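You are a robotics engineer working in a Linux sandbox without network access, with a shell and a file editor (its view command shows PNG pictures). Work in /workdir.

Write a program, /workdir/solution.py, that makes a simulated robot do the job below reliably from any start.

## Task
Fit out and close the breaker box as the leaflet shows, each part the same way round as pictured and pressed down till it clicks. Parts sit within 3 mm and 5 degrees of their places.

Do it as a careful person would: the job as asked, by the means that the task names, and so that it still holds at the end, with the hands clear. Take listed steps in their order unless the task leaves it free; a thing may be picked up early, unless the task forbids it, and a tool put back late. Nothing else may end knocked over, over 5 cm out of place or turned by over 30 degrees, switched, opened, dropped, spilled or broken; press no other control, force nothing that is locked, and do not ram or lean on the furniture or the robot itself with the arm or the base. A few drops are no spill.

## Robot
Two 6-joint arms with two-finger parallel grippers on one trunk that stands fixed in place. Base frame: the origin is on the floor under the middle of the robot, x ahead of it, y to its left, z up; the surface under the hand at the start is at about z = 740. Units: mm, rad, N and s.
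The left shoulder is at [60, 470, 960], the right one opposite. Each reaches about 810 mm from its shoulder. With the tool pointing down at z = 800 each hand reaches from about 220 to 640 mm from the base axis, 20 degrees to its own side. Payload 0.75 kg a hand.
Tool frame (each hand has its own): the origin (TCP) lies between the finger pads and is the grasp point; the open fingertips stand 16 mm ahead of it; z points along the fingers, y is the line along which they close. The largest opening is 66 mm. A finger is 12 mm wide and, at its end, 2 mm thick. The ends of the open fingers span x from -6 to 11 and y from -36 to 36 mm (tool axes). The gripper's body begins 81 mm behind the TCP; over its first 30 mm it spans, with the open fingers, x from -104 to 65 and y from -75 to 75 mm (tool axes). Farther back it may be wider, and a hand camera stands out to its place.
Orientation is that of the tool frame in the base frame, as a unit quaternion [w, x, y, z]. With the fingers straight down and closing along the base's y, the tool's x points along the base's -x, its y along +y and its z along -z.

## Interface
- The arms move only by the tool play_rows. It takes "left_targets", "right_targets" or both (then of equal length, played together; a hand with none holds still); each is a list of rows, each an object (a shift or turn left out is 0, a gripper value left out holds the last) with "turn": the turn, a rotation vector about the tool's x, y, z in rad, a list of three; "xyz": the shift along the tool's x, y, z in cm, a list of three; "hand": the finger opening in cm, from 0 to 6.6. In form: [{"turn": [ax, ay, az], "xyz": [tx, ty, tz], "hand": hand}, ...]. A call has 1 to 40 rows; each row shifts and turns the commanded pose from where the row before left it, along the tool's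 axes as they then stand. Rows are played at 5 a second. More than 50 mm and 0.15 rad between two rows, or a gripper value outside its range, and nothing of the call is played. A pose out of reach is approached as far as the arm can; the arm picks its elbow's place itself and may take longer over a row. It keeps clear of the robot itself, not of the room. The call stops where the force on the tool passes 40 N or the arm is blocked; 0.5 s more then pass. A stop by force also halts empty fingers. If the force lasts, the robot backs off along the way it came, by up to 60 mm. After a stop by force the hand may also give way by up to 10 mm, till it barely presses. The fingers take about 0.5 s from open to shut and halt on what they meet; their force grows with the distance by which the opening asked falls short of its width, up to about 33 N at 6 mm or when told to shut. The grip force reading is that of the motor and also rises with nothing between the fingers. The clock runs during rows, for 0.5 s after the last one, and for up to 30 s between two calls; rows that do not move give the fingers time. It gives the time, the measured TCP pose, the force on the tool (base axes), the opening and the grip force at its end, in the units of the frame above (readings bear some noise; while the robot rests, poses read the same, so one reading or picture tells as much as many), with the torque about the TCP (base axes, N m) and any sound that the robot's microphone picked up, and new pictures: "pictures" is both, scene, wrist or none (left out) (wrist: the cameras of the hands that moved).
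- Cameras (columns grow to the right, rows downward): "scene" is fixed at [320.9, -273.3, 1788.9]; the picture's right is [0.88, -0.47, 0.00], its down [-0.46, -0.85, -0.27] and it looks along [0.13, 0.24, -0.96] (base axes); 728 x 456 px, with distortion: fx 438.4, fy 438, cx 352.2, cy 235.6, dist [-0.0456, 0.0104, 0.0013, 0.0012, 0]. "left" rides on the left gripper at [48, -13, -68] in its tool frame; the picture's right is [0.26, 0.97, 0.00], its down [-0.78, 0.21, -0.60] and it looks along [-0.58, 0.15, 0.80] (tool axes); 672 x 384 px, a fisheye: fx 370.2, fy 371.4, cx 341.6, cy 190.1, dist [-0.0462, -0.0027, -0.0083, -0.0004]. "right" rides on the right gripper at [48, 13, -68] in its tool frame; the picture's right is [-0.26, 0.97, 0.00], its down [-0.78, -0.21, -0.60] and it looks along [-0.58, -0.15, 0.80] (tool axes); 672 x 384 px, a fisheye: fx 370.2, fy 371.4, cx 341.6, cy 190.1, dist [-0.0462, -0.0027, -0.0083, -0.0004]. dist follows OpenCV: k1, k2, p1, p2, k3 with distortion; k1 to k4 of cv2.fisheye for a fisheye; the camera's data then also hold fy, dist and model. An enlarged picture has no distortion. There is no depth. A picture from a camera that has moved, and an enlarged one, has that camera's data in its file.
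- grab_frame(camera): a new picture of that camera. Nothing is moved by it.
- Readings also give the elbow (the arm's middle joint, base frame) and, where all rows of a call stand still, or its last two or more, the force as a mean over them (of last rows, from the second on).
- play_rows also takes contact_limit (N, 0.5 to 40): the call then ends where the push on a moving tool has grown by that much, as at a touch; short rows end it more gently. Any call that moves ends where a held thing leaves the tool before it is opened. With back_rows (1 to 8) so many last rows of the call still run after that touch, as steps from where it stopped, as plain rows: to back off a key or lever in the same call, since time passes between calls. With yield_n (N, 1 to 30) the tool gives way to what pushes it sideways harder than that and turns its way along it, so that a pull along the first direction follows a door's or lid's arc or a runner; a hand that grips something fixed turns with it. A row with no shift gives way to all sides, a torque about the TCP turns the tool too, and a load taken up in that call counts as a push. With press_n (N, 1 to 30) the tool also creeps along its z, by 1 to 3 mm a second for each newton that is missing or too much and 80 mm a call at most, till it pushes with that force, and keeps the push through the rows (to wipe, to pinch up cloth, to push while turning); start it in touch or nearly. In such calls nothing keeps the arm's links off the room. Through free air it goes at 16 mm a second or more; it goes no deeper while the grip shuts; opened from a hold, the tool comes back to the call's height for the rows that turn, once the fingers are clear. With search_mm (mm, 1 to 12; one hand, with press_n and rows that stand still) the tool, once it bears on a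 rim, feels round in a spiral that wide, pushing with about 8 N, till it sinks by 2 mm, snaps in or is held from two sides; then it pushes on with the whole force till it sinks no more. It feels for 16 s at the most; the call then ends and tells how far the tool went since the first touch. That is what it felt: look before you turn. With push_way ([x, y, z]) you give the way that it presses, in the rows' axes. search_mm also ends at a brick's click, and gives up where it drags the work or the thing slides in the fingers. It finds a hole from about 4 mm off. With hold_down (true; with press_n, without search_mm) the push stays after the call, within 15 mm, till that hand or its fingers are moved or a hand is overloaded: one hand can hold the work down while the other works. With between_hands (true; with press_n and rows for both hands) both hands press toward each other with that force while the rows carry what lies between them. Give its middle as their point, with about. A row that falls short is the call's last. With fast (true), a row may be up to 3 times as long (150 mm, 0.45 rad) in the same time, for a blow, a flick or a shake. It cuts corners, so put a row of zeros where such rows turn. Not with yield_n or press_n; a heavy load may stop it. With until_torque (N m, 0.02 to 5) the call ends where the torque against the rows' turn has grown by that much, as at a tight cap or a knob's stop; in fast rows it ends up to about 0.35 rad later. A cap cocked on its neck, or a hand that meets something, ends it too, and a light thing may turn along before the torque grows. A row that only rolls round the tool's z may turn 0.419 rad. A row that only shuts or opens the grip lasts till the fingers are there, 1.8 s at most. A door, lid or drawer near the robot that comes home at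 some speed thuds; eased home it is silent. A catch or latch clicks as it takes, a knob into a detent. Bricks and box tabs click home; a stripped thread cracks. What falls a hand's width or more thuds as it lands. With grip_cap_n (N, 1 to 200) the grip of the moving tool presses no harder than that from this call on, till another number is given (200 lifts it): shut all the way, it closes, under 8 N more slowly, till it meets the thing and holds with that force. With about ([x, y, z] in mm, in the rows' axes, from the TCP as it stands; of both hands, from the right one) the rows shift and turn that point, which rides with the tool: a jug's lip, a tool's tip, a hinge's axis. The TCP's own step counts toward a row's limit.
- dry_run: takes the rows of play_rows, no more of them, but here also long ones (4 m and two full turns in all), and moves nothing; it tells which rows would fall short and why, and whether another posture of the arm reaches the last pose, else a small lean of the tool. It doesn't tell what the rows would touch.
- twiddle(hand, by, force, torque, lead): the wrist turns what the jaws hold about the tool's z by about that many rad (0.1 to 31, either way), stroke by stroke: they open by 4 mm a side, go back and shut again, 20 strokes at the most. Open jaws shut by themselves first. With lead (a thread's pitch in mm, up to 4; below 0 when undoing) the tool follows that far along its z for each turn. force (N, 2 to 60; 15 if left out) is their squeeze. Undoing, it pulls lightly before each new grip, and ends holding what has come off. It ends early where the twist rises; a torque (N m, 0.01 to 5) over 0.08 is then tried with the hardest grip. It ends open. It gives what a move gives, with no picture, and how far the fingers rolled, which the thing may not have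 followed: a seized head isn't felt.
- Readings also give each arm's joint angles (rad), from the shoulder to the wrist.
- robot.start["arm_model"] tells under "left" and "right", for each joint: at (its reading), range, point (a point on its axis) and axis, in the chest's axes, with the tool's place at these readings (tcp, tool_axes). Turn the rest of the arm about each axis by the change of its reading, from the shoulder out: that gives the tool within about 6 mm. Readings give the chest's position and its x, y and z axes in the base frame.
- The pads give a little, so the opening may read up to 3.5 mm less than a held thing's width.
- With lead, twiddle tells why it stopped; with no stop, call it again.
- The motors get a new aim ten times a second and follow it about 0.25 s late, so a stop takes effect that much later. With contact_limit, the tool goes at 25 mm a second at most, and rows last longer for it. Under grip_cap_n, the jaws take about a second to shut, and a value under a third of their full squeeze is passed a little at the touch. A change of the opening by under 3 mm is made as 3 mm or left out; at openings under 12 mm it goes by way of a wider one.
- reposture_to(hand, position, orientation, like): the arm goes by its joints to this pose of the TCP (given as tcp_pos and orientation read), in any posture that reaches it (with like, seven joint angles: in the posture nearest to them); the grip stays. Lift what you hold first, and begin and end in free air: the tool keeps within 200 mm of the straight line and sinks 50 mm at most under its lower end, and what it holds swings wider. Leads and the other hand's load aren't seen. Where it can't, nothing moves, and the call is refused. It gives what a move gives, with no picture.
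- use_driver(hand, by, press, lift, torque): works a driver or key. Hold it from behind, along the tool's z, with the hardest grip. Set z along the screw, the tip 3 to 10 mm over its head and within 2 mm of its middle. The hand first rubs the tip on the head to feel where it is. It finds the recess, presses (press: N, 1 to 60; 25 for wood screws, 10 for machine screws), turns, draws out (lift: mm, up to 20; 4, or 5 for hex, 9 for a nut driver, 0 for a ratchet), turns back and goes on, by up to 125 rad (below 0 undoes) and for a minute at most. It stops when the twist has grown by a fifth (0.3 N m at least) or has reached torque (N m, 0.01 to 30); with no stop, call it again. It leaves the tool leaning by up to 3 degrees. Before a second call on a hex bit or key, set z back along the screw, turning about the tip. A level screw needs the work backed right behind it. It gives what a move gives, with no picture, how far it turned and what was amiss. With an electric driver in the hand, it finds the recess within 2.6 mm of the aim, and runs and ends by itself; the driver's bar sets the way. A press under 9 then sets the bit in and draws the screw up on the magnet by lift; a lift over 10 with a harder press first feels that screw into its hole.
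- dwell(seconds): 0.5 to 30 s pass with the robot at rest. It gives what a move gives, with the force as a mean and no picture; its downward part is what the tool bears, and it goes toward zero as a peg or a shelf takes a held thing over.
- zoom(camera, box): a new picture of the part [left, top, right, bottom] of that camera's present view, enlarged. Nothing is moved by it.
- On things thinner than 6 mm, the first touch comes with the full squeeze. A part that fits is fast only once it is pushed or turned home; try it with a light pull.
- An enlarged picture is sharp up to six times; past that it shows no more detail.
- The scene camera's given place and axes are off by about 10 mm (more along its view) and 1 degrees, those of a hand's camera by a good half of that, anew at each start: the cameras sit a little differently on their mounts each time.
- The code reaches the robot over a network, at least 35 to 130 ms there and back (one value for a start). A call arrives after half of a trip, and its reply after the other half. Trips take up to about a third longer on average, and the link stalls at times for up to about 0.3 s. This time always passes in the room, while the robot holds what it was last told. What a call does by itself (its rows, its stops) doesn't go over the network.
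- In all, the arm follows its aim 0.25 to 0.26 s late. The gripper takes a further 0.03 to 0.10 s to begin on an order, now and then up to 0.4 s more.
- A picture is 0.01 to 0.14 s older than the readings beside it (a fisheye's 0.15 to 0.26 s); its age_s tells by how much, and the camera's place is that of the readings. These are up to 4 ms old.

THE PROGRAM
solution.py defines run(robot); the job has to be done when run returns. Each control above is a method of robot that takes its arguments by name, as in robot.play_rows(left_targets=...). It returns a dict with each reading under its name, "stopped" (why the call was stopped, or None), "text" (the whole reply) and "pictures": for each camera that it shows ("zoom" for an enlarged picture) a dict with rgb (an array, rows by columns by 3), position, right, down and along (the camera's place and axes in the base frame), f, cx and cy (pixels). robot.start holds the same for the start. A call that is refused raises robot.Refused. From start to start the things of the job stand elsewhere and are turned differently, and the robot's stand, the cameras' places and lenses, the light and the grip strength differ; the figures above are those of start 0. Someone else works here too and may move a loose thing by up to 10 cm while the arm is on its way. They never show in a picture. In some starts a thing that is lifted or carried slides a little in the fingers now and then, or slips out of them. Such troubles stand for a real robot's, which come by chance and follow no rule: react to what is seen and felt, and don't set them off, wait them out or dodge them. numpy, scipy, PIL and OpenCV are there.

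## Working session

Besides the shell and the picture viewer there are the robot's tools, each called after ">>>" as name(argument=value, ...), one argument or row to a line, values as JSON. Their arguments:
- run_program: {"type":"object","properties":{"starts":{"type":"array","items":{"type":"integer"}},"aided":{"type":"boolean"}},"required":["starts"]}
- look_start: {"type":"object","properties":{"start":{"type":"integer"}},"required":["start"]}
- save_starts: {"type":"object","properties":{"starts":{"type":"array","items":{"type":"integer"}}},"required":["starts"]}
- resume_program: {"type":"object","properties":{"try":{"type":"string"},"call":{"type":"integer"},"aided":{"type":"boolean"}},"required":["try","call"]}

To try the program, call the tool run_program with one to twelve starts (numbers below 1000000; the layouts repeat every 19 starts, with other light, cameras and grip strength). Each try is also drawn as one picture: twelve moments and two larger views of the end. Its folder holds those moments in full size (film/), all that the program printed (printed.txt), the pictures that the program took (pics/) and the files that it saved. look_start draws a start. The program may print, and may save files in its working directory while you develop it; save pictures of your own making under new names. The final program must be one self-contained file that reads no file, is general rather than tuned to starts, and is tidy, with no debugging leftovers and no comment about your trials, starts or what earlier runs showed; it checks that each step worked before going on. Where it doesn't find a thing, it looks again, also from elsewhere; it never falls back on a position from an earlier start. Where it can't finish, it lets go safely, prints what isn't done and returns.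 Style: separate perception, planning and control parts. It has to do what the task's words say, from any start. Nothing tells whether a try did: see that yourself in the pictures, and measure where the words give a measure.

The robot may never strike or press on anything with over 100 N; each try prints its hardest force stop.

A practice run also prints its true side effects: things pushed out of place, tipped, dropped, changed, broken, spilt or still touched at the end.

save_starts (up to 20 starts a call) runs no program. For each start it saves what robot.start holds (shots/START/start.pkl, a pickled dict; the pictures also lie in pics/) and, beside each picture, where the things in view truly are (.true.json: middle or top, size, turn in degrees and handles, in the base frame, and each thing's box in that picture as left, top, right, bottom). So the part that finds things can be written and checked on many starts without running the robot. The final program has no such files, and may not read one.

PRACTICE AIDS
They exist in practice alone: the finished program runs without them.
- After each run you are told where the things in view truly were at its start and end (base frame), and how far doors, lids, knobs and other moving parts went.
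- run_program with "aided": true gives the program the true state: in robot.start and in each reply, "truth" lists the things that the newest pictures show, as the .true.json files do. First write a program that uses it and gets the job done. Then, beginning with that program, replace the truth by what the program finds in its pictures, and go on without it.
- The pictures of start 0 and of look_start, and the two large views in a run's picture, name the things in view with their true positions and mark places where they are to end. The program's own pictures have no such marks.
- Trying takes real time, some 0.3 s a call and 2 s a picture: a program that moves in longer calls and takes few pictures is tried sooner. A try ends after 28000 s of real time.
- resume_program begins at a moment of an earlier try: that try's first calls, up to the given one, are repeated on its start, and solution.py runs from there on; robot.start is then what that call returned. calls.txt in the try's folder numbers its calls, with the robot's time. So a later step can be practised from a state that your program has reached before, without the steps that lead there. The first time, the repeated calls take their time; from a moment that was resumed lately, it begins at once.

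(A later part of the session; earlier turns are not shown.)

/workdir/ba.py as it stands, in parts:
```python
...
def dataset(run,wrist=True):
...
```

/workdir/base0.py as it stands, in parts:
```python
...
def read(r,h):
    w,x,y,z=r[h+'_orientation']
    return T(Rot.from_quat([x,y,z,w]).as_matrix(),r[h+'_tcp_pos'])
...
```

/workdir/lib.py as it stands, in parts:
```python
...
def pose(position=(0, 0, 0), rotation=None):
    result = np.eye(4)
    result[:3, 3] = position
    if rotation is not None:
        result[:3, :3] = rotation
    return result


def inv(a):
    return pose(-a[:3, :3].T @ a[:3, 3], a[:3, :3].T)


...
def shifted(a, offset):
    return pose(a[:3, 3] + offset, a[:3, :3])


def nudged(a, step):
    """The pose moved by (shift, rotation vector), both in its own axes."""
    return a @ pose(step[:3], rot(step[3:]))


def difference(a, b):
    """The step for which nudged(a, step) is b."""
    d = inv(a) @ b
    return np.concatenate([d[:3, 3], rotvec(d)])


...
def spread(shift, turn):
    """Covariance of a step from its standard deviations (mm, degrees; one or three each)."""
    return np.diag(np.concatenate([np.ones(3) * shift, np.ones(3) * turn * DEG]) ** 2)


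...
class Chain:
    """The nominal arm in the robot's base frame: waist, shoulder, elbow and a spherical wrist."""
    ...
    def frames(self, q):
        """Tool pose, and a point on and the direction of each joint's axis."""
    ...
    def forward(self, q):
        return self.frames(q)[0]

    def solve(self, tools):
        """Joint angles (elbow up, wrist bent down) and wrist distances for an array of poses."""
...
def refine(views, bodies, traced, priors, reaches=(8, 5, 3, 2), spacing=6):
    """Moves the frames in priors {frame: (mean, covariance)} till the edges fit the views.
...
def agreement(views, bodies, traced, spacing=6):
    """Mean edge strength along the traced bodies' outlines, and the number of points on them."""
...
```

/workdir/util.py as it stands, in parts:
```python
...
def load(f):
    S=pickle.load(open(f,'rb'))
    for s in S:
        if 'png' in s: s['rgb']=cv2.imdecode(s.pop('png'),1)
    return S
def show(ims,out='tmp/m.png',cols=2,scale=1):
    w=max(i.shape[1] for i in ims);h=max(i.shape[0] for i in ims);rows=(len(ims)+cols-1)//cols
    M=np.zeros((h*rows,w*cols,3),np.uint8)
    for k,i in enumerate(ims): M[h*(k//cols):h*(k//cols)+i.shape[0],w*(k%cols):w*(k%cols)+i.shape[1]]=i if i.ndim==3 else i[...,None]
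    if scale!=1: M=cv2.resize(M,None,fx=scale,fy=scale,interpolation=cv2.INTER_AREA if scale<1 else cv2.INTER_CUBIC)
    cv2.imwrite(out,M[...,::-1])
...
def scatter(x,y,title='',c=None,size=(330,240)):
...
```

```bash
cd /workdir && cat util.py base0.py ba.py ba2.py solution.py; ls runs runs/008_start0 tmp | head -120
```

```text
import pickle, cv2, numpy as np, glob, json
def load(f):
    S=pickle.load(open(f,'rb'))
    for s in S:
        if 'png' in s: s['rgb']=cv2.imdecode(s.pop('png'),1)
    return S
def show(ims,out='tmp/m.png',cols=2,scale=1):
    w=max(i.shape[1] for i in ims);h=max(i.shape[0] for i in ims);rows=(len(ims)+cols-1)//cols
    M=np.zeros((h*rows,w*cols,3),np.uint8)
    for k,i in enumerate(ims): M[h*(k//cols):h*(k//cols)+i.shape[0],w*(k%cols):w*(k%cols)+i.shape[1]]=i if i.ndim==3 else i[...,None]
    if scale!=1: M=cv2.resize(M,None,fx=scale,fy=scale,interpolation=cv2.INTER_AREA if scale<1 else cv2.INTER_CUBIC)
    cv2.imwrite(out,M[...,::-1])
def pic(run,n):
    f=glob.glob(f'{run}/pics/{n:03d}_*.png')[0] if isinstance(n,int) else f'{run}/pics/{n}.png'
    p=json.load(open(f[:-4]+'.json')); p={k:(np.array(v) if isinstance(v,list) else v) for k,v in p.items()}
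    p['rgb']=cv2.imread(f)[...,::-1].copy(); return p
def scatter(x,y,title='',c=None,size=(330,240)):
    W,H=size; im=np.full((H,W,3),255,np.uint8); x=np.asarray(x,float);y=np.asarray(y,float)
    x0,x1,y0,y1=x.min(),x.max()+1e-9,y.min(),y.max()+1e-9
    u=10+(x-x0)/(x1-x0)*(W-20); v=H-22-(y-y0)/(y1-y0)*(H-44)
    if y0<0<y1: vv=int(H-22+y0/(y1-y0)*(H-44)); cv2.line(im,(0,vv),(W,vv),(200,200,200))
    cols=[(220,0,0),(0,0,220),(0,160,0),(0,0,0),(200,120,0),(150,0,150)]
    for i in range(len(x)): cv2.circle(im,(int(u[i]),int(v[i])),2,cols[int(c[i])%6] if c is not None else cols[3],-1)
    cv2.putText(im,f'{title} y[{y0:.3g},{y1:.3g}]',(4,13),0,0.42,(0,0,0)); cv2.putText(im,f'x[{x0:.3g},{x1:.3g}]',(4,H-5),0,0.42,(0,0,0)); im[:,-1]=0; im[-1]=0
    return im
def overlay(view,bodies,traced=None,scale=1,spacing=4,flip=False):
    im=cv2.resize(view.rgb,None,fx=scale,fy=scale,interpolation=cv2.INTER_CUBIC) if scale!=1 else view.rgb.copy()
    o=view.outline(bodies,traced or bodies,spacing)
    if len(o):
        for p in (view.pixels(o.in_camera())+0.5)*scale-0.5: cv2.circle(im,(int(round(p[0]*16)),int(round(p[1]*16))),10,(255,0,255),-1,cv2.LINE_AA,4)
    return im[::-1,::-1] if flip else im
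import numpy as np, pickle
from scipy.spatial.transform import Rotation as Rot
def T(R=np.eye(3),p=(0,0,0)):
    M=np.eye(4);M[:3,:3]=R;M[:3,3]=p;return M
def rv(v): return Rot.from_rotvec(v).as_matrix()
DOWN=np.diag([-1.,1,-1])
def tool(p,yaw=0,pitch=0,roll=0):
    return T(rv([0,0,np.radians(yaw)])@rv([0,-np.radians(pitch),0])@rv([np.radians(roll),0,0])@DOWN,p)
def read(r,h):
    w,x,y,z=r[h+'_orientation']
    return T(Rot.from_quat([x,y,z,w]).as_matrix(),r[h+'_tcp_pos'])
class Arms:
    def __init__(s,robot):
        s.robot=robot; s.cmd={h:read(robot.start,h) for h in('left','right')}; s.log=[]
    def rows(s,h,G,n=None,hand=None):
        A=s.cmd[h]; w=Rot.from_matrix(A[:3,:3].T@G[:3,:3]).as_rotvec(); d=G[:3,3]-A[:3,3]
        n=n or int(max(1,np.ceil(np.linalg.norm(d)/35),np.ceil(np.linalg.norm(w)/0.13)))
        out=[];R=A[:3,:3]
        for i in range(n):
            row={'xyz':list(R.T@d/n/10),'turn':list(w/n)}
            if hand is not None: row['hand']=hand/10
            out.append(row);R=R@rv(w/n)
        return out
    def move(s,h,G,hand=None,n=None,**kw):
        r=s.robot.play_rows(**{h+'_targets':s.rows(h,G,n,hand)},**kw); s.cmd[h]=G.copy()
        M=read(r,h)
        print(h,'t',r['t'],'cmd',G[:3,3].round(1),'err',(M[:3,3]-G[:3,3]).round(1),np.degrees(Rot.from_matrix(M[:3,:3]@G[:3,:3].T).as_rotvec()).round(1),'F',r[h+'_contact_force'],'w',r[h+'_gripper_width'],r['stopped'])
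        s.log.append(r); s.last=r
        return r
import cv2, json
def proj(p,X):
    X=np.atleast_2d(X)-p['position']
    c=np.stack([X@p['right'],X@p['down'],X@p['along']],1)
    x,y=c[:,0]/c[:,2],c[:,1]/c[:,2]
    m=p.get('model')
    if m=='radial':
        k1,k2,p1,p2,k3=p['dist'];r2=x*x+y*y;g=1+k1*r2+k2*r2**2+k3*r2**3
        x,y=x*g+2*p1*x*y+p2*(r2+2*x*x),y*g+p1*(r2+2*y*y)+2*p2*x*y
    elif m=='fisheye':
        k=p['dist'];r=np.hypot(x,y)+1e-12;t=np.arctan(r);g=t*(1+k[0]*t**2+k[1]*t**4+k[2]*t**6+k[3]*t**8)/r
        x,y=x*g,y*g
    return np.stack([p['f']*x+p['cx'],p.get('fy',p['f'])*y+p['cy']],1)
def keep(store,label,p,**kw):
    q={k:v for k,v in p.items() if k!='rgb'}
    q['png']=cv2.imencode('.png',p['rgb'])[1]; q['label']=label; q.update(kw); store.append(q)
# dev tool: bundle adjustment of box faces
from lib import *
from util import *
import time,os
from base0 import read
np.set_printoptions(precision=1,suppress=True,linewidth=170)
M=dict(board=board_solids(),base=base_solids(),cover=cover_solids(),busbar=busbar_solids(),entry=entry_solids(),plate=plate_solids(),bar=bar_solids(GREEN),m18=module_solids(18,GREEN),m36=module_solids(36,RED))
NAME={id(s):(k,i) for k,v in M.items() for i,s in enumerate(v)}
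def kind(n):
    for a,b in (('board','board'),('cover','cover'),('busbar','busbar'),('entry','entry'),('plate','plate'),(' bar','bar'),('breaker','m18'),('switch','m36')):
        if a in n: return b
def shift_search(v,B,T,frame,R=70,rolls=(0,),step=2):
    best=(-1,)
    l0=frame.local; m=inv(frame.world)@v.camera.world
    o=v.outline(B,T,14); P=o.in_camera(); o2=o.only(slice(None,None,max(1,len(o)//250))); P=o2.in_camera()
    g=np.mgrid[-R:R+1:step,-R:R+1:step].reshape(2,-1).T/v.f
    for r in rolls:
        Rm=Rotation.from_rotvec(np.c_[g,np.full(len(g),r)]).as_matrix()
        px=v.pixels(np.einsum('kji,nj->nki',Rm,P)); sc=v.strength(o2,px)*v.shows(px); sc=(sc/(sc+0.08)).mean(0)
        if sc.max()>best[0]: best=(sc.max(),Rm[sc.argmax()])
    frame.local=l0@m@pose(rotation=best[1])@inv(m)
def dataset(run,wrist=True):
    S=load(f'runs/{run}/survey.pkl'); truth=S[0]['truth']
    cf=f'tmp/{run}.cache'; C=pickle.load(open(cf,'rb')) if os.path.exists(cf) else {}
    b=np.array([t for t in truth if t['name']=='breaker box board'][0]['centre'])
    B=[Frame(pose(),None,M['board']),Frame(pose([55,0,0]),None,M['base'])]
    for t in truth:
        if t['yaw']==-90 and t['tilt']==0 and 'board' not in t['name'] and kind(t['name'])!='busbar' or (kind(t['name'])=='busbar' and t['tilt']==0 and t['centre'][0]-b[0]==-112):
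            B.append(Frame(pose(np.r_[(t['centre']-b)[:2],0]),None,M[kind(t['name'])]))
    cam=Frame(shifted(camera_pose(S[0]),-b)); c0=cam.local
    V=[View(s,cam) for s in S[1:] if s['label'] not in('left','right')]
    if 'scene' in C: cam.local=C['scene']
    else:
        shift_search(V[3],B,B,cam); refine(V[:4],B,B,{cam:(c0,spread(15,1.5))},(12,8,8,5,3,2,2)); C['scene']=cam.local
    G=[dict(V=V,B=B,T=B,frame=cam,prior=(c0,spread(15,1.5)),key='scene')]
    if wrist:
      for k,s in enumerate(S):
        if s['label'] not in('left','right'): continue
        h=s['label'];r=s['reading']; H=shifted(read(r,h),-b); hand=Frame(H); c=Frame(inv(H)@shifted(camera_pose(s),-b),hand)
        F=[Frame(pose([0,sd*r[h+'_gripper_width']/2,0]),hand,finger_solids(sd)) for sd in(-1,1)]
        v=View(s,c); pr=(H,spread(15,4))
        if k in C: hand.local=C[k]
        else:
            shift_search(v,B+F,B,hand,63,np.arange(-3,4)*2*DEG,3); refine([v],B+F,B,{hand:pr},(16,12,12,8,8,5,3,2)); C[k]=hand.local
        a=agreement([v],B+F,B)
        G.append(dict(V=[v],B=B+F,T=B,frame=hand,prior=pr,key=k,agree=a,reading=r,h=h,b=b,S0=S[0]))
    pickle.dump(C,open(cf,'wb'))
    return G
def adjust(G,reach):
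    idx={k:i for i,k in enumerate(NAME.values())}; n=len(idx)*6; H=np.eye(n)/2.0**2; g=np.zeros(n)
    for d in G:
        refine(d['V'],d['B'],d['T'],{d['frame']:d['prior']},(3,2))
        Js=[];Jc=[];R=[];W=[]
        for v in d['V']:
            o=v.outline(d['B'],d['T'])
            if not len(o): continue
            r,w=v.match(o,reach); w=w*np.bincount(o.edge)[o.edge]**-0.4/(1+(r/reach*1.5)**2)**2
            J=np.zeros((len(o),n)); Jb=o.jacobian(d['T']).reshape(len(o),-1,6).sum(1)[:,:3]
            for i,s in enumerate(o.solid):
                if not hasattr(s,'mid'): s.mid=(s.vertices.min(0)+s.vertices.max(0))/2
                J[i,idx[NAME[id(s)]]*6+np.arange(3)*2+(o.point[i]>s.mid)]=Jb[i]
            Js.append(J);Jc.append(o.jacobian([d['frame']]));R.append(r);W.append(w)
        import scipy.sparse as sp
        J,Jc,r,w=sp.csr_matrix(np.vstack(Js)),np.vstack(Jc),np.hstack(R),np.hstack(W)
        A=np.linalg.inv(Jc.T@(w[:,None]*Jc)+np.linalg.inv(d['prior'][1])); Bm=J.T@(w[:,None]*Jc)
        H+=(J.T@sp.diags(w)@J).toarray()-Bm@A@Bm.T; g+=J.T@(w*r)-Bm@A@(Jc.T@(w*r))
    Cv=np.linalg.inv(H); x=Cv@g; sd=np.sqrt(np.diag(Cv))
    for k,i in idx.items():
        s=M[k[0]][k[1]]; mid=(s.vertices.min(0)+s.vertices.max(0))/2; d=x[i*6:i*6+6].reshape(3,2)
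        v=s.vertices+np.where(s.vertices>mid,d[:,1],d[:,0]); s.sd=sd[i*6:i*6+6]
        if len(s.edges):
            try: s.__init__(v,s.material)
            except Exception as e: pass
def report(keys):
    for k in keys:
        for i,s in enumerate(M[k]):
            r=np.c_[s.vertices.min(0),s.vertices.max(0)].ravel()
            if (s.sd<0.5).any(): print(k,i,' '.join((f'{a:.1f}' if e<0.5 else '?')+(' |' if j in(1,3) else '') for j,(a,e) in enumerate(zip(r,s.sd))))
if __name__=='__main__':
    for run in ['008_start0','008_start14','008_start9']:
        G=dataset(run); print(run,np.array([d['agree'][0]*100 for d in G[1:]]).astype(int))
    show([overlay(d['V'][0],d['B'],d['T'],flip=True) for d in G[2:40:7]],cols=3,scale=0.8)
from ba import *
import sys
G=[]
runs=['008_start0','008_start14','008_start9','005_start3','005_start7','005_start15']
for run in runs:
    g=dataset(run)
    for d in g:
        d['run']=run
        for v in d['V']: v.gradient=[x.astype(np.float32) for x in v.gradient]; v.rgb=None
    g[0]['V']=g[0]['V'][:4]+g[0]['V'][4::2]
    G+=[g[0]]+[d for d in g[1::2] if d['agree'][0]>0.38]
    del g
for d in G: refine(d["V"],d["B"],d["T"],{d["frame"]:d["prior"]})
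for reach in (4,3,2): adjust(G,reach)
report(M)
"""Fits out and closes the breaker box.

Sections: geometry, models, kinematics, perception, planning, control, the job.
Lengths are in mm.  Unless said otherwise, poses are 4x4 matrices in the board's frame:
origin in the middle of its top, x away from the robot, y to the left, z up.
"""
import itertools

import cv2
import numpy as np
from scipy.spatial.transform import Rotation

# ======================================================================================
# Geometry
# ======================================================================================

DEG = np.pi / 180
X, Y, Z = np.eye(3)


def unit(v):
    v = np.asarray(v, float)
    return v / (np.linalg.norm(v, axis=-1, keepdims=True) + 1e-12)


def skew(v):
    return np.array([[0, -v[2], v[1]], [v[2], 0, -v[0]], [-v[1], v[0], 0]], float)


def rot(vector):
    """Rotation matrix of a rotation vector."""
    return cv2.Rodrigues(np.asarray(vector, float))[0]


def rotvec(matrix):
    return Rotation.from_matrix(matrix[:3, :3]).as_rotvec()


def pose(position=(0, 0, 0), rotation=None):
    result = np.eye(4)
    result[:3, 3] = position
    if rotation is not None:
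        result[:3, :3] = rotation
    return result


def inv(a):
    return pose(-a[:3, :3].T @ a[:3, 3], a[:3, :3].T)


def apply(a, points):
    return np.asarray(points, float) @ a[:3, :3].T + a[:3, 3]


def shifted(a, offset):
    return pose(a[:3, 3] + offset, a[:3, :3])


def nudged(a, step):
    """The pose moved by (shift, rotation vector), both in its own axes."""
    return a @ pose(step[:3], rot(step[3:]))


def difference(a, b):
    """The step for which nudged(a, step) is b."""
    d = inv(a) @ b
    return np.concatenate([d[:3, 3], rotvec(d)])


def apart(a, b):
    """Distance and angle between two poses."""
    d = difference(a, b)
    return np.linalg.norm(d[:3]), np.linalg.norm(d[3:])


def between(a, b, share):
    return nudged(a, difference(a, b) * share)


def adjoint(a):
    """Carries a small step given in the frame a into the frame in which a is given."""
    result = np.zeros((6, 6))
    result[:3, :3] = result[3:, 3:] = a[:3, :3]
    result[:3, 3:] = skew(a[:3, 3]) @ a[:3, :3]
    return result


def spread(shift, turn):
    """Covariance of a step from its standard deviations (mm, degrees; one or three each)."""
    return np.diag(np.concatenate([np.ones(3) * shift, np.ones(3) * turn * DEG]) ** 2)


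# ======================================================================================
# Kinematics
# ======================================================================================

class Chain:
    """The nominal arm in the robot's base frame: waist, shoulder, elbow and a spherical wrist."""

    USED = [0, 1, 3, 4, 5, 6]

    def __init__(self, model, chest):
        at = np.array(model['at'])[self.USED]
        self.limits = np.array(model['range'])[self.USED]
        points = apply(chest, np.array(model['point'])[self.USED])
        axes = np.array(model['axis'])[self.USED] @ chest[:3, :3].T
        tcp = apply(chest, model['tcp'])
        self.shoulder = points[1]
        upper, fore = points[2] - points[1], points[4] - points[2]
        self.upper, self.fore = np.linalg.norm(upper), np.linalg.norm(fore)
        self.hand = np.linalg.norm(tcp - points[4])
        self.sign = np.sign(axes[0][2])
        ahead = np.array([np.cos(at[0]), self.sign * np.sin(at[0]), 0])
        self.crank = np.arctan2(upper @ ahead, upper[2]) - at[1]

    def frames(self, q):
        """Tool pose, and a point on and the direction of each joint's axis."""
        waist = rot(Z * self.sign * q[0])
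        side = waist[:, 1]
        elbow = self.shoulder + self.upper * (waist @ rot(Y * (q[1] + self.crank)))[:, 2]
        fore = waist @ rot(Y * (q[1] + q[2])) @ rot(Z * self.sign * q[3])
        wrist = elbow + self.fore * fore[:, 2]
        tool = fore @ rot(Y * q[4]) @ rot(Z * self.sign * q[5])
        points = np.array([self.shoulder, self.shoulder, elbow, wrist, wrist, wrist])
        axes = np.array([self.sign * Z, side, side, self.sign * fore[:, 2], fore[:, 1],
                         self.sign * tool[:, 2]])
        return pose(wrist + self.hand * tool[:, 2], tool), points, axes

    def forward(self, q):
        return self.frames(q)[0]

    def solve(self, tools):
        """Joint angles (elbow up, wrist bent down) and wrist distances for an array of poses."""
        turn = tools[..., :3, :3]
        wrist = tools[..., :3, 3] - self.hand * turn[..., 2] - self.shoulder
        reach = np.linalg.norm(wrist, axis=-1)
        bearing = np.arctan2(wrist[..., 1], wrist[..., 0])
        bend = np.arccos(np.clip((reach ** 2 - self.upper ** 2 - self.fore ** 2)
                                 / (2 * self.upper * self.fore), -1, 1))
        lean = (np.arccos(wrist[..., 2] / reach)
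                - np.arctan2(self.fore * np.sin(bend), self.upper + self.fore * np.cos(bend)))
        c, s, cp, sp = np.cos(bearing), np.sin(bearing), np.cos(lean + bend), np.sin(lean + bend)
        fore = np.stack([np.stack([c * cp, s * cp, -sp], -1), np.stack([-s, c, 0 * c], -1),
                         np.stack([c * sp, s * sp, cp], -1)], -2)
        rest = fore @ turn
        q = np.stack([self.sign * bearing, lean - self.crank, bend + self.crank,
                      self.sign * np.arctan2(rest[..., 1, 2], rest[..., 0, 2]),
                      np.arccos(np.clip(rest[..., 2, 2], -1, 1)),
                      self.sign * np.arctan2(rest[..., 2, 1], -rest[..., 2, 0])], -1)
        return q, reach

import numpy as np, pickle
from scipy.spatial.transform import Rotation as Rot
def T(R=np.eye(3),p=(0,0,0)):
    M=np.eye(4);M[:3,:3]=R;M[:3,3]=p;return M
def rv(v): return Rot.from_rotvec(v).as_matrix()
DOWN=np.diag([-1.,1,-1])
def tool(p,yaw=0,pitch=0,roll=0):
    return T(rv([0,0,np.radians(yaw)])@rv([0,-np.radians(pitch),0])@rv([np.radians(roll),0,0])@DOWN,p)
def read(r,h):
    w,x,y,z=r[h+'_orientation']
    return T(Rot.from_quat([x,y,z,w]).as_matrix(),r[h+'_tcp_pos'])
class Arms:
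    def __init__(s,robot):
        s.robot=robot; s.cmd={h:read(robot.start,h) for h in('left','right')}; s.log=[]
    def rows(s,h,G,n=None,hand=None):
        A=s.cmd[h]; w=Rot.from_matrix(A[:3,:3].T@G[:3,:3]).as_rotvec(); d=G[:3,3]-A[:3,3]
        n=n or int(max(1,np.ceil(np.linalg.norm(d)/35),np.ceil(np.linalg.norm(w)/0.13)))
        out=[];R=A[:3,:3]
        for i in range(n):
            row={'xyz':list(R.T@d/n/10),'turn':list(w/n)}
            if hand is not None: row['hand']=hand/10
            out.append(row);R=R@rv(w/n)
        return out
    def move(s,h,G,hand=None,n=None,**kw):
        r=s.robot.play_rows(**{h+'_targets':s.rows(h,G,n,hand)},**kw); s.cmd[h]=G.copy()
        M=read(r,h)
        print(h,'t',r['t'],'cmd',G[:3,3].round(1),'err',(M[:3,3]-G[:3,3]).round(1),np.degrees(Rot.from_matrix(M[:3,:3]@G[:3,:3].T).as_rotvec()).round(1),'F',r[h+'_contact_force'],'w',r[h+'_gripper_width'],r['stopped'])
        s.log.append(r); s.last=r
        return r
import cv2, json
def proj(p,X):
    X=np.atleast_2d(X)-p['position']
    c=np.stack([X@p['right'],X@p['down'],X@p['along']],1)
    x,y=c[:,0]/c[:,2],c[:,1]/c[:,2]
    m=p.get('model')
    if m=='radial':
        k1,k2,p1,p2,k3=p['dist'];r2=x*x+y*y;g=1+k1*r2+k2*r2**2+k3*r2**3
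        x,y=x*g+2*p1*x*y+p2*(r2+2*x*x),y*g+p1*(r2+2*y*y)+2*p2*x*y
    elif m=='fisheye':
        k=p['dist'];r=np.hypot(x,y)+1e-12;t=np.arctan(r);g=t*(1+k[0]*t**2+k[1]*t**4+k[2]*t**6+k[3]*t**8)/r
        x,y=x*g,y*g
    return np.stack([p['f']*x+p['cx'],p.get('fy',p['f'])*y+p['cy']],1)
def keep(store,label,p,**kw):
    q={k:v for k,v in p.items() if k!='rgb'}
    q['png']=cv2.imencode('.png',p['rgb'])[1]; q['label']=label; q.update(kw); store.append(q)
def run(robot):
    S=[]; L=[]; st=robot.start; rng=np.random.default_rng(1)
    b=np.array([t for t in st['truth'] if t['name']=='breaker box board'][0]['centre'])
    ch={h:Chain(st['arm_model'][h],pose(st['chest position'])) for h in('left','right')}
    qc={h:np.array(st['arm_model'][h]['at'])[Chain.USED] for h in ch}
    def go(h,q,hand=None):
        c=ch[h]
        for n in range(1,41):
            P=[c.forward(qc[h]+(q-qc[h])*i/n) for i in range(n+1)]
            D=[difference(a,b) for a,b in zip(P,P[1:])]
            if all(np.linalg.norm(d[:3])<35 and np.linalg.norm(d[3:])<0.13 for d in D) and abs(q-qc[h]).max()/n<0.15: break
        rows=[{'xyz':list(d[:3]/10),'turn':list(d[3:])} for d in D]+[{'xyz':[0,0,0]}]*2
        if hand is not None: rows[0]['hand']=hand/10
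        r=robot.play_rows(**{h+'_targets':rows}); qc[h]=q
        r={k:v for k,v in r.items() if k not in('pictures','truth')}; r['h']=h; r['qc']=q; L.append(r); return r
    park={'left':tool([200,700,1000],yaw=50),'right':tool([200,-700,1000],yaw=-50)}
    for h in ch: go(h,ch[h].solve(park[h])[0])
    sc=robot.grab_frame(camera='scene')['pictures']['scene']; keep(S,'scene',sc,truth=st['truth'],arm_model=st['arm_model'],chest=st['chest position'])
    def z(label,P,w):
        u,v=proj(sc,P)[0]; w=min(w,364); h=w*456/728
        u=np.clip(u,w,728-w); v=np.clip(v,h,456-h)
        keep(S,label,robot.zoom(camera='scene',box=[int(u-w),int(v-h),int(u+w),int(v+h)])['pictures']['zoom'],at=P)
    for y in(-290,0,290):
        P=b+[0,y,0]; z('tile',P,400*sc['f']/np.linalg.norm(P-sc['position']))
    P=b+[55,0,10]; z('base',P,230*sc['f']/np.linalg.norm(P-sc['position']))
    for d in([15,60,10],[15,-60,10],[95,60,10],[95,-60,10]): z('basepart',b+d,60)
    for t in st['truth']:
        if 'box' not in t['name']: z(t['name'],np.array(t['centre']),110 if 'cover' in t['name'] else 60)
    for h,sg in(('left',1),('right',-1)):
        k=0
        go(h,ch[h].solve(tool([b[0]-80,b[1]+sg*50,950]))[0])
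        while k<26:
            if k<16: p=b+[rng.uniform(-90,80),rng.uniform(-80,80),rng.uniform(95,150)]
            else: p=b+[rng.uniform(-130,110),sg*rng.uniform(100,350),rng.uniform(135,170)]
            if k==15: p[2]=b[2]+160
            az=np.degrees(np.arctan2(p[1]-sg*470,p[0]-60))
            G=tool(p,yaw=az+rng.uniform(-40,40),pitch=rng.uniform(-10,45))@T(rv([0,0,rng.uniform(-1,1)]))
            q,reach=ch[h].solve(G)
            if reach>590 or q[4]<0.4: continue
            k+=1
            r=go(h,q,hand=[66,66,45,25][k%4])
            keep(S,h,robot.zoom(camera=h,box=[75,0,615,200])['pictures']['zoom'],reading=r)
            if k%3==0:
                for j in range(3): go(h,q+rng.normal(size=6)*0.012)
        go(h,ch[h].solve(tool([b[0]-80,b[1]+sg*250,1000]))[0])
        go(h,ch[h].solve(park[h])[0])
    pickle.dump(S,open('survey.pkl','wb')); pickle.dump(L,open('log.pkl','wb'))
runs:
002_start6
003_start6
004_start3
004_start7
005_start15
005_start3
005_start7
006_start6
007_start3
008_start0
008_start14
008_start9

runs/008_start0:
calls.txt
film
film.png
log.pkl
pics
printed.txt
solution.py
survey.pkl

tmp:
005_start15.cache
005_start3.cache
005_start7.cache
008_start0.cache
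008_start14.cache
008_start9.cache
k.py
m.png
m2.png
sc0.png
sc1.png
sc2.png
sc3.png
sc4.png
```

```bash
cd /workdir && cat > tmp/k.py <<'E'
import sys; sys.path.insert(0,'.')
from util import *
S=load('runs/008_start0/survey.pkl')
print([s['label'] for s in S[:26]])
show([S[i]['rgb'] for i in (1,2,3,4)],cols=2,scale=1)
E
python tmp/k.py; python -c "
import pickle
s=pickle.load(open('shots/6/start.pkl','rb'));print(s['arm_model']['left']['range'])"
```

```text
['scene', 'tile', 'tile', 'tile', 'base', 'basepart', 'basepart', 'basepart', 'basepart', 'neutral bar', 'earth bar', 'cable entry', 'cable entry', 'red-lever main switch', 'blue-lever safety switch', 'orange-lever breaker', 'black-lever breaker', 'black-lever breaker', 'green-lever breaker', 'green-lever breaker', 'comb busbar', 'front cover', 'blanking plate', 'blanking plate', 'left', 'left']
[[-3.05433, 3.05433], [-1.81514, 1.22173], [0.0, 0.0], [0.03491, 3.10669], [-3.05433, 3.05433], [-1.8326, 2.19911], [-3.05433, 3.05433]]
```

View /workdir/tmp/m.png

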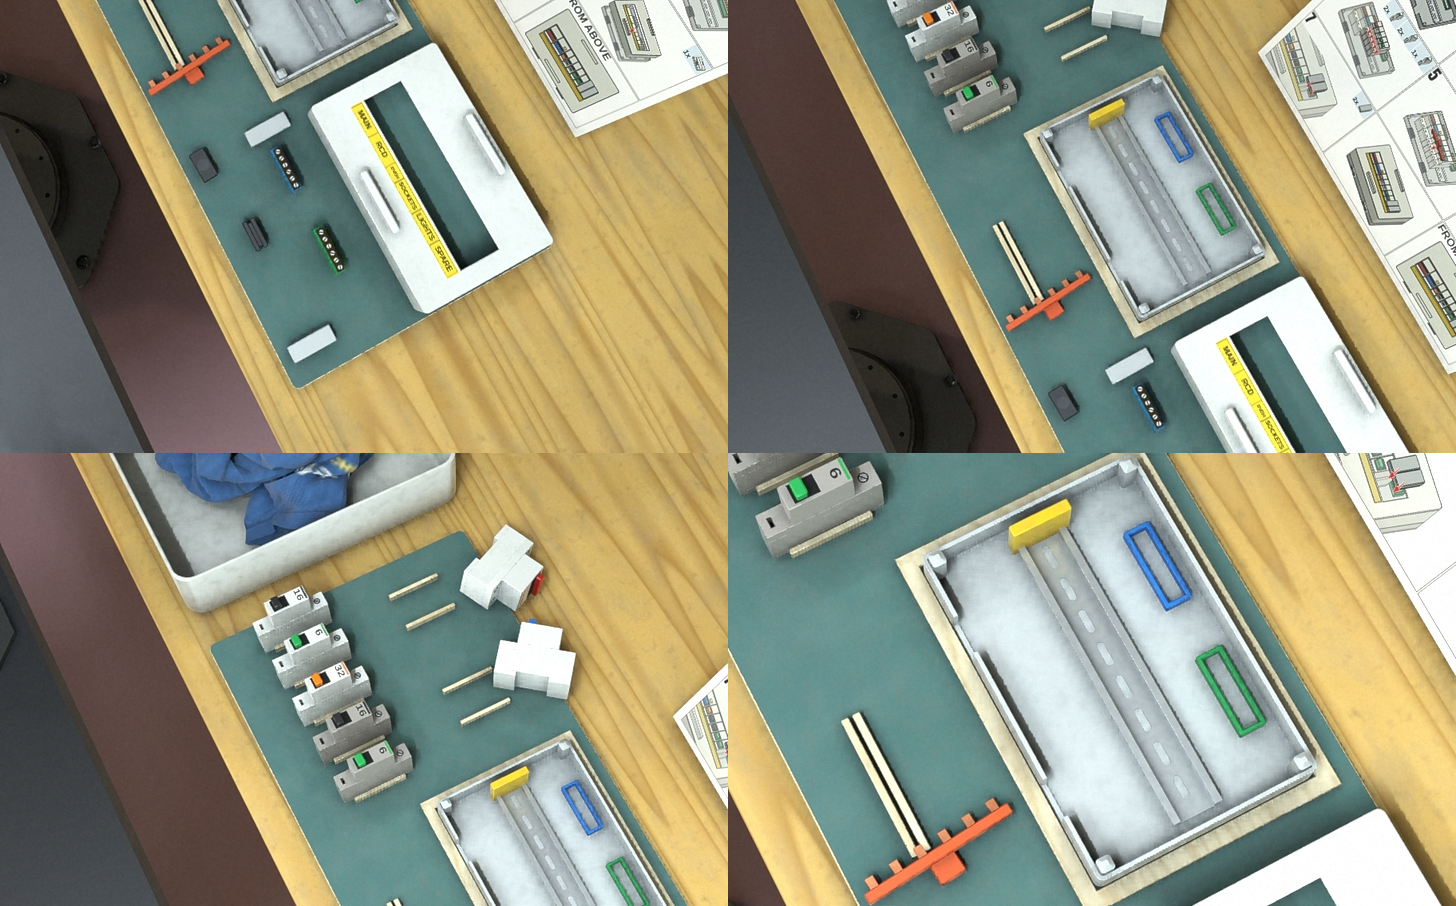

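```bash
cd /workdir && cat > armfit0.py <<'E'
from ba import *
D=[]
for run in ['008_start0','008_start14','008_start9']:
    G=dataset(run)
    L=pickle.load(open(f'runs/{run}/log.pkl','rb'))
    for d in G[1:]:
        info=refine(d["V"],d["B"],d["T"],{d["frame"]:d["prior"]},(5,3,2,2))
        a=agreement(d['V'],d['B'],d['T'])
        r=d['reading']; h=d['h']
        i=[k for k,l in enumerate(L) if l['t']==r['t']][0]
        D.append(dict(run=run,h=h,H=shifted(d['frame'].local,d['b']),info=info,agree=a,q=np.array(r[h+'_joint angles'])[Chain.USED],qprev=np.array(L[i-1][h+'_joint angles'])[Chain.USED],qc=r['qc'],read=read(r,h),model=d['S0']['arm_model'][h],chest=d['S0']['chest']))
    del G
pickle.dump(D,open('tmp/armdata.pkl','wb'))
for d in D[:52:2]: print(d['h'],np.round(d['agree'][0],2),difference(d['read'],d['H'])*np.r_[1,1,1,[57.3]*3], (d['H']-d['read'])[:3,3], d['q'])
E
time python armfit0.py
```

```text
left 0.51 [ 6.2  4.4 -2.3  2.2 -0.5 -3.4] [7.4 2.6 1.2] [ 0.9  0.8  1.1  0.3  1.  -1.6]
left 0.52 [ 2.  17.1  3.3 -1.   2.5 -3.3] [ 7.6 15.2 -4.3] [ 1.1  0.9  0.8 -0.5  0.9  0.8]
left 0.44 [ 2.1 14.5 -0.6 -0.4  2.8 -3.7] [ 4.9 13.8 -1.1] [ 1.   0.7  1.3 -0.2  0.8  0.6]
left 0.47 [-2.5 12.7  0.7 -1.5  2.1 -3.2] [-0.3 12.8 -2.5] [ 0.9  0.9  0.9 -0.1  1.1  1.2]
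left 0.48 [ 5.1 11.5 -0.8  1.2  2.4 -3. ] [ 5.5 11.4 -0.4] [ 0.8  0.9  0.8  0.   1.2 -0. ]
left 0.51 [ 9.4 11.7  3.3  1.   2.3 -3.5] [ 9.1 12.3 -1.5] [ 0.9  0.9  1.  -0.4  0.8 -0.1]
left 0.38 [ 2.3  4.2 -0.9  1.3  1.5 -4.3] [4.1 2.6 0.7] [ 0.7  0.8  1.3  0.4  0.6 -1.1]
left 0.39 [ 1.2 13.2 -1.8 -0.1  2.9 -3.3] [ 3.6 12.8 -1.1] [0.9 0.9 0.9 0.  1.1 0.5]
left 0.53 [-0.9  8.9 -1.   1.6 -1.  -3.7] [8.2 1.2 3.4] [ 0.4  0.2  2.   1.1  0.5 -2. ]
left 0.57 [ 3.3  9.8  0.1  1.2  2.2 -3.6] [ 3.   9.7 -1.9] [ 0.5  0.2  2.   0.2  0.7 -0.2]
left 0.6 [ 2.4  8.9 -2.1  1.   2.6 -3.1] [0.3 9.2 2. ] [0.4 0.3 1.8 0.1 1.2 0.1]
left 0.58 [-2.  10.1 -1.1 -1.6  2.2 -3. ] [-3.7  9.6  1.1] [ 0.6  0.6  1.1 -0.   1.4  1.2]
left 0.59 [ 3.   9.7 -1.3  1.5  2.4 -3. ] [2.1 9.9 1.1] [ 0.4  0.5  1.3  0.   1.3 -0.1]
right 0.41 [ 7.8 -0.1 -6.4  1.4 -0.2 -8.6] [-8.  -4.5  4.2] [0.8 0.8 1.  0.1 1.  0.4]
right 0.43 [ 5.4  3.8 -3.2  3.6  0.6 -8.6] [-6.1 -3.9  1.3] [ 0.8  0.8  1.   0.   1.  -0.3]
right 0.36 [ 4.2  8.8  1.4  1.6 -1.5 -8.5] [-4.4  8.1 -3.4] [ 1.   0.5  1.8 -0.8  0.5  1.4]
right 0.29 [-11.7   9.4  -7.   -0.   -1.4  -8. ] [-5.9 13.   8.4] [ 0.8  0.6  1.4 -0.2  0.7 -0.2]
right 0.26 [-5.7 20.  -0.2 -0.4 -2.2 -9.4] [-4.2 20.4  0.2] [ 0.9  0.6  1.5 -0.4  0.8  0.7]
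right 0.22 [  8.2 -11.1   4.9  -2.7   2.6  -5.8] [ -1.7 -13.4  -5.6] [0.8 0.7 1.1 0.  1.2 0.3]
right 0.27 [-0.6  4.2 -0.4 -0.4  0.9 -8.2] [1.6 3.5 1.9] [ 0.9  0.8  1.  -0.2  0.9  1.3]
right 0.4 [ 2.5 -0.4 -5.4  0.3 -0.1 -9.2] [-2.8 -4.   3.4] [ 1.   0.7  1.3 -0.3  0.6  0.2]
right 0.44 [ 3.  19.7 -7.4  2.8 -0.2 -7.8] [-10.3  16.7   8. ] [ 0.2  0.6  1.2  0.1  1.3 -0.2]
right 0.52 [ 9.2 -0.6 -8.6  1.3 -1.9 -8.2] [-6.7  6.2  8.7] [0.3 0.3 1.7 0.  1.1 1.1]
right 0.3 [12.3  3.3 -0.9 -3.1 -1.3 -9.8] [-7.   8.7 -6.2] [ 0.6  0.1  2.1 -1.   0.6  1.9]
right 0.56 [  8.8   3.  -10.8   0.4  -1.1  -8.8] [-11.7   4.9   6.4] [ 0.7  0.4  1.6 -0.4  0.8  1.1]
right 0.5 [ 7.9 -0.4 -8.9  2.8  0.  -6.9] [-5.4 -3.6 10.1] [0.5 0.9 0.8 0.  1.6 0. ]
real	0m14.696s
user	0m13.999s
sys	0m0.877s
```

```bash
cd /workdir && cat > armfit.py <<'E'
from lib import *
import pickle,sys
from scipy.optimize import least_squares
np.set_printoptions(precision=1,suppress=True,linewidth=170)
def torques(ch,q):
    T,P,A=ch.frames(q)
    masses=[((P[1]+P[2])/2*0.4+P[2]*0.6,0.8,2),((P[2]+P[3])/2,0.75,4),(P[3]+T[:3,2]*90,0.75,6)]
    t=np.zeros(6)
    for c,m,n in masses:
        for j in range(n): t[j]+=np.cross(c-P[j],-Z*m*9.81)@A[j]/1000
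    return t
GROUPS=dict(off=np.full(6,0.04),mount=np.r_[[5]*3,[0.01]*3],base=np.r_[[3]*3,[0.005]*3],gain=np.full(6,0.02),comp=np.full(6,0.01),back=np.full(6,0.01),gsign=np.full(6,0.01),s1=np.full(6,0.02),c1=np.full(6,0.02),s2=np.full(6,0.01),c2=np.full(6,0.01),lag=np.full(6,0.5))
def predict(ch,d,x):
    q=d['q']; g=lambda k:x.get(k,np.zeros(6))
    if 'tq' not in d: d['tq']=torques(ch,q)
    qq=q+g('off')+g('gain')*(q-[.7,.6,1.3,0,1,0])+g('comp')*d['tq']+g('back')*np.sign(q-d['qprev'])+g('gsign')*np.tanh(d['tq']/0.03)+g('s1')*np.sin(q)+g('c1')*np.cos(q)+g('s2')*np.sin(2*q)+g('c2')*np.cos(2*q)+g('lag')*np.clip(d['qc']-q,-.05,.05)
    S=pose(ch.shoulder)
    return nudged(nudged(S,g('base'))@inv(S)@ch.forward(qq),g('mount'))
def fit(D,keys):
    ch=Chain(D[0]['model'],pose(D[0]['chest'])); sd=np.concatenate([GROUPS[k] for k in keys])
    un=lambda x:dict(zip(keys,(x*sd).reshape(-1,6)))
    def f(x,w):
        X_=un(x); return np.r_[np.concatenate([difference(predict(ch,d,X_),d['H'])/np.r_[[1]*3,[0.005]*3]*wi for d,wi in zip(D,w)]),x]
    w=np.array([d['agree'][0]>0.4 for d in D])*1.0; w0=w.copy(); x=np.zeros(len(sd))
    for it in range(3):
        s=least_squares(f,x,args=(w,),max_nfev=4); x=s.x; r=f(x,np.ones(len(D)))[:-len(x)].reshape(-1,6); n=np.linalg.norm(r,axis=1); w=w0/np.sqrt(1+(n/np.median(n[w0>0])/2)**4)
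    J=s.jac; C=np.linalg.inv(J.T@J); loo=[]
    for i in range(len(D)):
        Ji=J[6*i:6*i+6]; loo.append(np.linalg.solve(np.eye(6)-Ji@C@Ji.T,r[i]))
    return ch,un(x),np.array(loo)*np.r_[[1]*3,[5]*3],w
if __name__=='__main__':
  A=pickle.load(open('tmp/armdata.pkl','rb'))
  for keys in [k.split(',') for k in sys.argv[1:]]:
    print(keys)
    for run in ['008_start0','008_start14','008_start9']:
        for h in('left','right'):
            D=[d for d in A if d['run']==run and d['h']==h]
            ch,x,r,w=fit(D,keys)
            print(' ',(w>.6).sum(),'loo',np.sqrt((r[w>.6]**2).mean(0)),*[f"{k} {(x[k]*(1000 if k not in('mount','base') else np.r_[1,1,1,1000,1000,1000])).round().astype(int)}" for k in (keys if len(keys)<4 else keys[3:])])
E
time python armfit.py off,mount,base
cat > armfit1.py <<'E'
from ba import *
import armfit
A=pickle.load(open('tmp/armdata.pkl','rb'))
for run in ['008_start0','008_start14','008_start9']:
    G=dataset(run); cf=f'tmp/{run}.cache'; C=pickle.load(open(cf,'rb'))
    for h in('left','right'):
      D=[d for d in A if d['run']==run and d['h']==h]; g=[d for d in G[1:] if d['h']==h]
      for it in range(2):
        ch,x,r,w=armfit.fit(D,['off','mount','base'])
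        for a,d in zip(D,g):
            P=shifted(armfit.predict(ch,a,x),-d['b']); d['frame'].local=P
            info=refine(d["V"],d["B"],d["T"],{d["frame"]:(P,spread(5,1.5))},(12,8,8,5,3,2,2,2)); ag=agreement(d['V'],d['B'],d['T'])
            if ag[0]>a['agree'][0]: a.update(H=shifted(d['frame'].local,d['b']),agree=ag,info=info); C[d['key']]=d['frame'].local
      print(np.array([a['agree'][0]*100 for a in D]).astype(int))
    pickle.dump(C,open(cf,'wb')); del G,g
pickle.dump(A,open('tmp/armdata.pkl','wb'))
E
time python armfit1.py;  python armfit.py off,mount,base off,mount,base,gain off,mount,base,comp off,mount,base,back off,mount,base,gsign off,mount,base,lag
```

```text
['off', 'mount', 'base']
  20 loo [0.3 0.6 0.5 2.6 1.9 1.5] off [-6  1  1 18 35 40] mount [ 1  6  0  2  4 -3] base [ 7  2  2 -1  2  0]
  11 loo [0.8 0.4 0.5 2.3 3.  1.7] off [  15   -4    9  -44   -8 -102] mount [ 8  0 -8  1  5 -6] base [ 1  2  1 -3 -1  0]
  20 loo [0.6 0.4 0.7 2.1 2.2 1.8] off [  1   1  -2  -5  32 -34] mount [-5  2  6  4 10  2] base [ 6  0  2 -2  3  0]
  20 loo [0.6 0.5 0.8 2.1 2.5 1.9] off [ -4  -7   6  18 -14 -51] mount [-5 -8  4 -4  1 -3] base [-1 -1  1  2  4  0]
  20 loo [0.4 0.5 0.4 1.7 3.5 1.9] off [-11  -6  11  31 -23  53] mount [ 0 -1 -6 15 -1 -3] base [-2  1  0 -1 -1  0]
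  18 loo [1.9 1.6 0.7 3.  5.6 2.7] off [-22 -13   7  90 -18 -45] mount [-1  3  3  2 -1 -3] base [-2 -4 -1 -3 -2  0]
[50 52 51 54 44 51 47 48 48 55 51 47 49 46 38 54 52 57 57 64 60 54 58 55 59 56]
[42 47 47 48 42 44 49 44 45 47 45 48 39 53 46 55 57 54 51 52 50 52 55 48 50 52]
[56 54 54 48 58 48 50 50 52 52 57 55 48 52 52 50 55 60 57 58 56 59 52 57 59 65]
[50 46 49 49 51 48 47 54 49 50 50 46 52 45 52 48 55 51 50 51 51 55 56 51 45 53]
[46 48 40 49 40 47 39 47 40 47 49 42 43 47 44 43 52 47 52 51 55 53 52 49 48 46]
[49 48 53 48 50 49 49 43 47 49 44 49 47 49 48 44 58 49 55 57 55 52 47 51 53 49]
['off', 'mount', 'base']
  24 loo [0.4 0.6 0.7 2.5 2.2 1.7] off [-5 -1  3 18 35 41] mount [ 1  6  0  2  5 -3] base [ 7  2  2 -1  2  0]
  24 loo [0.6 0.5 0.5 3.9 3.6 2. ] off [  15   -3    8  -43   -8 -102] mount [ 8  0 -9  2  6 -6] base [ 1  2  1 -2 -2  0]
  26 loo [0.6 0.4 0.6 2.2 1.8 1.6] off [  1   1  -1  -4  31 -34] mount [-5  2  7  4 10  2] base [ 6  0  2 -2  3  0]
  25 loo [0.5 0.5 0.5 2.6 2.9 1.7] off [ -4  -7   6  17 -14 -50] mount [-5 -8  4 -5  2 -3] base [-1 -1  1  2  4  0]
  24 loo [0.6 0.4 0.4 2.2 4.2 2.2] off [-10  -7  12  30 -24  54] mount [ 0 -1 -6 15 -1 -3] base [-1  1  1 -1  0  0]
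  19 loo [1.  1.4 0.8 4.2 3.2 2.3] off [-22  -9   4  90 -16 -46] mount [-1  3  2  3 -1 -3] base [-2 -4 -2 -1 -2  0]
['off', 'mount', 'base', 'gain']
  24 loo [0.4 0.6 0.7 2.5 2.3 1.8] gain [ 1 -2 -1 -1  0  0]
  24 loo [0.6 0.5 0.5 3.8 3.7 2.4] gain [ 0  0  0 -2 -1 -1]
  26 loo [0.6 0.4 0.6 2.1 1.7 1.7] gain [ 1 -1 -2 -2 -1 -1]
  25 loo [0.5 0.5 0.6 2.5 2.6 2. ] gain [ 1 -3 -3 -2 -3  0]
  24 loo [0.6 0.4 0.4 2.1 4.2 2.5] gain [ 1  1 -2 -1 -1  0]
  19 loo [1.  1.4 0.8 4.7 3.1 3.5] gain [ 9 -2 -3 -1 -4  0]
['off', 'mount', 'base', 'comp']
  24 loo [0.4 0.6 0.7 2.5 2.2 1.8] comp [0 0 3 2 1 0]
  24 loo [0.6 0.5 0.5 3.9 3.6 2.1] comp [0 0 1 3 0 0]
  26 loo [0.6 0.4 0.6 2.1 1.8 1.6] comp [0 0 1 4 1 0]
  25 loo [0.5 0.5 0.5 2.4 2.7 1.8] comp [0 0 2 3 4 0]
  24 loo [0.6 0.4 0.4 2.1 4.2 2.3] comp [0 0 1 2 1 0]
  19 loo [1.  1.5 0.7 4.3 3.2 2.2] comp [ 0  0 -4  0  6  0]
['off', 'mount', 'base', 'back']
  24 loo [0.4 0.6 0.7 2.6 2.2 1.8] back [ 0  0  0  0 -1  0]
  24 loo [0.7 0.6 0.5 3.9 3.6 2. ] back [ 0  0  0  0  0 -1]
  26 loo [0.6 0.4 0.6 2.2 2.  1.7] back [0 0 1 0 0 0]
  25 loo [0.5 0.5 0.5 2.6 2.9 1.8] back [0 0 0 0 0 0]
  23 loo [0.5 0.4 0.4 2.1 3.9 2.2] back [0 0 0 0 0 0]
  19 loo [1.1 1.5 0.8 4.5 3.1 3. ] back [ 1  0 -1  0 -1  0]
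['off', 'mount', 'base', 'gsign']
  24 loo [0.4 0.6 0.7 2.4 2.2 1.8] gsign [0 0 0 1 1 0]
  24 loo [0.6 0.5 0.5 3.8 3.6 2.1] gsign [0 0 1 1 0 0]
  26 loo [0.6 0.4 0.6 2.1 1.8 1.6] gsign [0 0 0 1 1 0]
  25 loo [0.5 0.5 0.5 2.4 2.8 1.8] gsign [0 0 0 1 1 0]
  24 loo [0.6 0.4 0.4 2.2 4.2 2.3] gsign [0 0 1 0 0 0]
  19 loo [1.  1.4 0.8 4.4 3.2 2.3] gsign [ 0 -1  0 -9  1  0]
['off', 'mount', 'base', 'lag']
  24 loo [0.4 0.6 0.7 2.6 2.3 1.7] lag [92 18 76 54 54 69]
  24 loo [0.6 0.5 0.5 3.9 3.6 2.2] lag [ 18 -24 -53 -85  -3 -50]
  26 loo [0.6 0.4 0.6 2.2 1.9 1.7] lag [ 51  -3  44 -40  59 -13]
  24 loo [0.5 0.5 0.6 2.6 2.2 1.7] lag [ 10   3 -13 -34 -31  48]
  23 loo [0.5 0.3 0.4 2.2 3.7 2.2] lag [-26   5  47 -30 -85 -26]
  19 loo [1.1 1.5 0.8 4.2 3.2 2.5] lag [233  -2  -4 154  92 -30]
real	0m6.878s
user	0m6.975s
sys	0m0.040s

real	0m46.349s
user	0m45.745s
sys	0m0.756s
```

```bash
cd /workdir
cat > tmp/k.py <<'E'
import sys; sys.path.insert(0,'.')
from lib import *
import pickle
from base0 import read
from armfit import torques
from util import *
np.set_printoptions(precision=2,suppress=True,linewidth=170)
ims=[]
for run in ['008_start0','008_start14','008_start9']:
    L=pickle.load(open(f'runs/{run}/log.pkl','rb')); S=pickle.load(open(f'runs/{run}/survey.pkl','rb'))[0]
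    for h in('left','right'):
        if run=='008_start9' and h=='right': continue
        ch=Chain(S['arm_model'][h],pose(S['chest'])); E=[];TQ=[];LG=[];G=[];DQ=[]
        prev=None
        for r in L:
            q=np.array(r[h+'_joint angles'])[ch.USED]
            if r['h']==h and prev is not None:
                T,P,A=ch.frames(q); E.append(np.r_[read(r,h)[:3,3]-T[:3,3],difference(T,read(r,h))[3:]*1000])
                J=np.c_[np.cross(A,T[:3,3]-P)/1000,A]
                TQ.append(-J@np.r_[r[h+'_mean force'],r[h+'_moment']]); LG.append(r['qc']-q); G.append(torques(ch,q)); DQ.append(q-prev)
            prev=q
        E,TQ,LG,G,DQ=map(np.array,(E,TQ,LG,G,DQ))
        print(run,h,'fk',E.mean(0),E.std(0),ch.upper,ch.fore,ch.hand,ch.crank,ch.shoulder)
        o=[]
        for j in range(6):
            A=np.c_[LG[:,j],G[:,j],np.ones(len(G))]; x=np.linalg.lstsq(A,TQ[:,j],rcond=1e-6)[0]; o.append(np.r_[x[:2],(TQ[:,j]-A@x).std()])
        print('  ',*o)
        if run=='008_start0': ims+=[scatter(LG[:,j]*1000,TQ[:,j],f'{h}{j}',c=np.where(abs(DQ[:,j])<0.002,3,DQ[:,j]>0),size=(250,200)) for j in range(6)]
show(ims,cols=6)
E
python tmp/k.py
```

```text
008_start0 left fk [ 0.16  0.12  0.12  0.09 -0.88 -0.94] [0.3  0.29 0.36 1.16 1.08 1.05] 305.8115432746121 300.0629767232206 199.7330969068472 0.1959096880627208 [ 59.9 469.9 959.9]
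   [38.89  0.    0.53] [ 4.42 -0.1   1.25] [33.22 -3.42  3.07] [3.5  0.07 0.13] [102.91   2.82   2.35] [0.65 0.   0.04]
008_start0 right fk [ 0.22  0.17  0.05 -0.25 -0.84  0.73] [0.27 0.26 0.43 1.12 1.24 1.18] 305.8629431624564 299.9653813359135 199.7220819038296 0.1958457729015586 [  59.9 -470.1  959.9]
   [-3.34  0.    0.52] [40.83 -0.07  1.05] [150.08  -4.73   2.27] [-0.65  0.29  0.16] [49.28  3.93  1.82] [-1.35  0.    0.06]
008_start14 left fk [ 0.05  0.12  0.27  0.08 -1.   -0.68] [0.29 0.28 0.4  1.01 1.21 1.21] 305.8310971762028 300.00681658922355 199.82204583078433 0.19585777887980343 [ 60.  469.8 959.9]
   [-11.49  -0.     0.49] [46.18 -0.06  1.01] [48.04 -2.57  2.37] [ 3.45 -0.17  0.14] [37.86  0.94  1.8 ] [1.06 0.   0.07]
008_start14 right fk [ 0.05  0.18  0.08  0.22 -0.85  0.92] [0.28 0.28 0.31 1.25 0.98 1.07] 305.8716233977909 299.9872830637993 199.7288912501143 0.19605181444694603 [  60.  -470.2  959.9]
   [-4.83  0.    0.31] [19.38 -0.24  1.21] [150.69  -5.23   2.33] [1.56 0.32 0.12] [10.08  1.72  2.06] [-0.88  0.    0.04]
008_start9 left fk [ 0.   -0.01 -0.23  0.1  -0.71 -1.09] [0.3  0.24 0.45 1.21 1.2  1.14] 305.83796363434016 300.01548293379795 199.7317450982692 0.19591656782297906 [ 60.  470.  960.2]
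   [64.32  0.    0.69] [ 8.12 -0.23  0.94] [197.41  -5.31   2.62] [ 4.24 -0.1   0.14] [66.89  3.62  2.37] [-0.7   0.    0.06]
```

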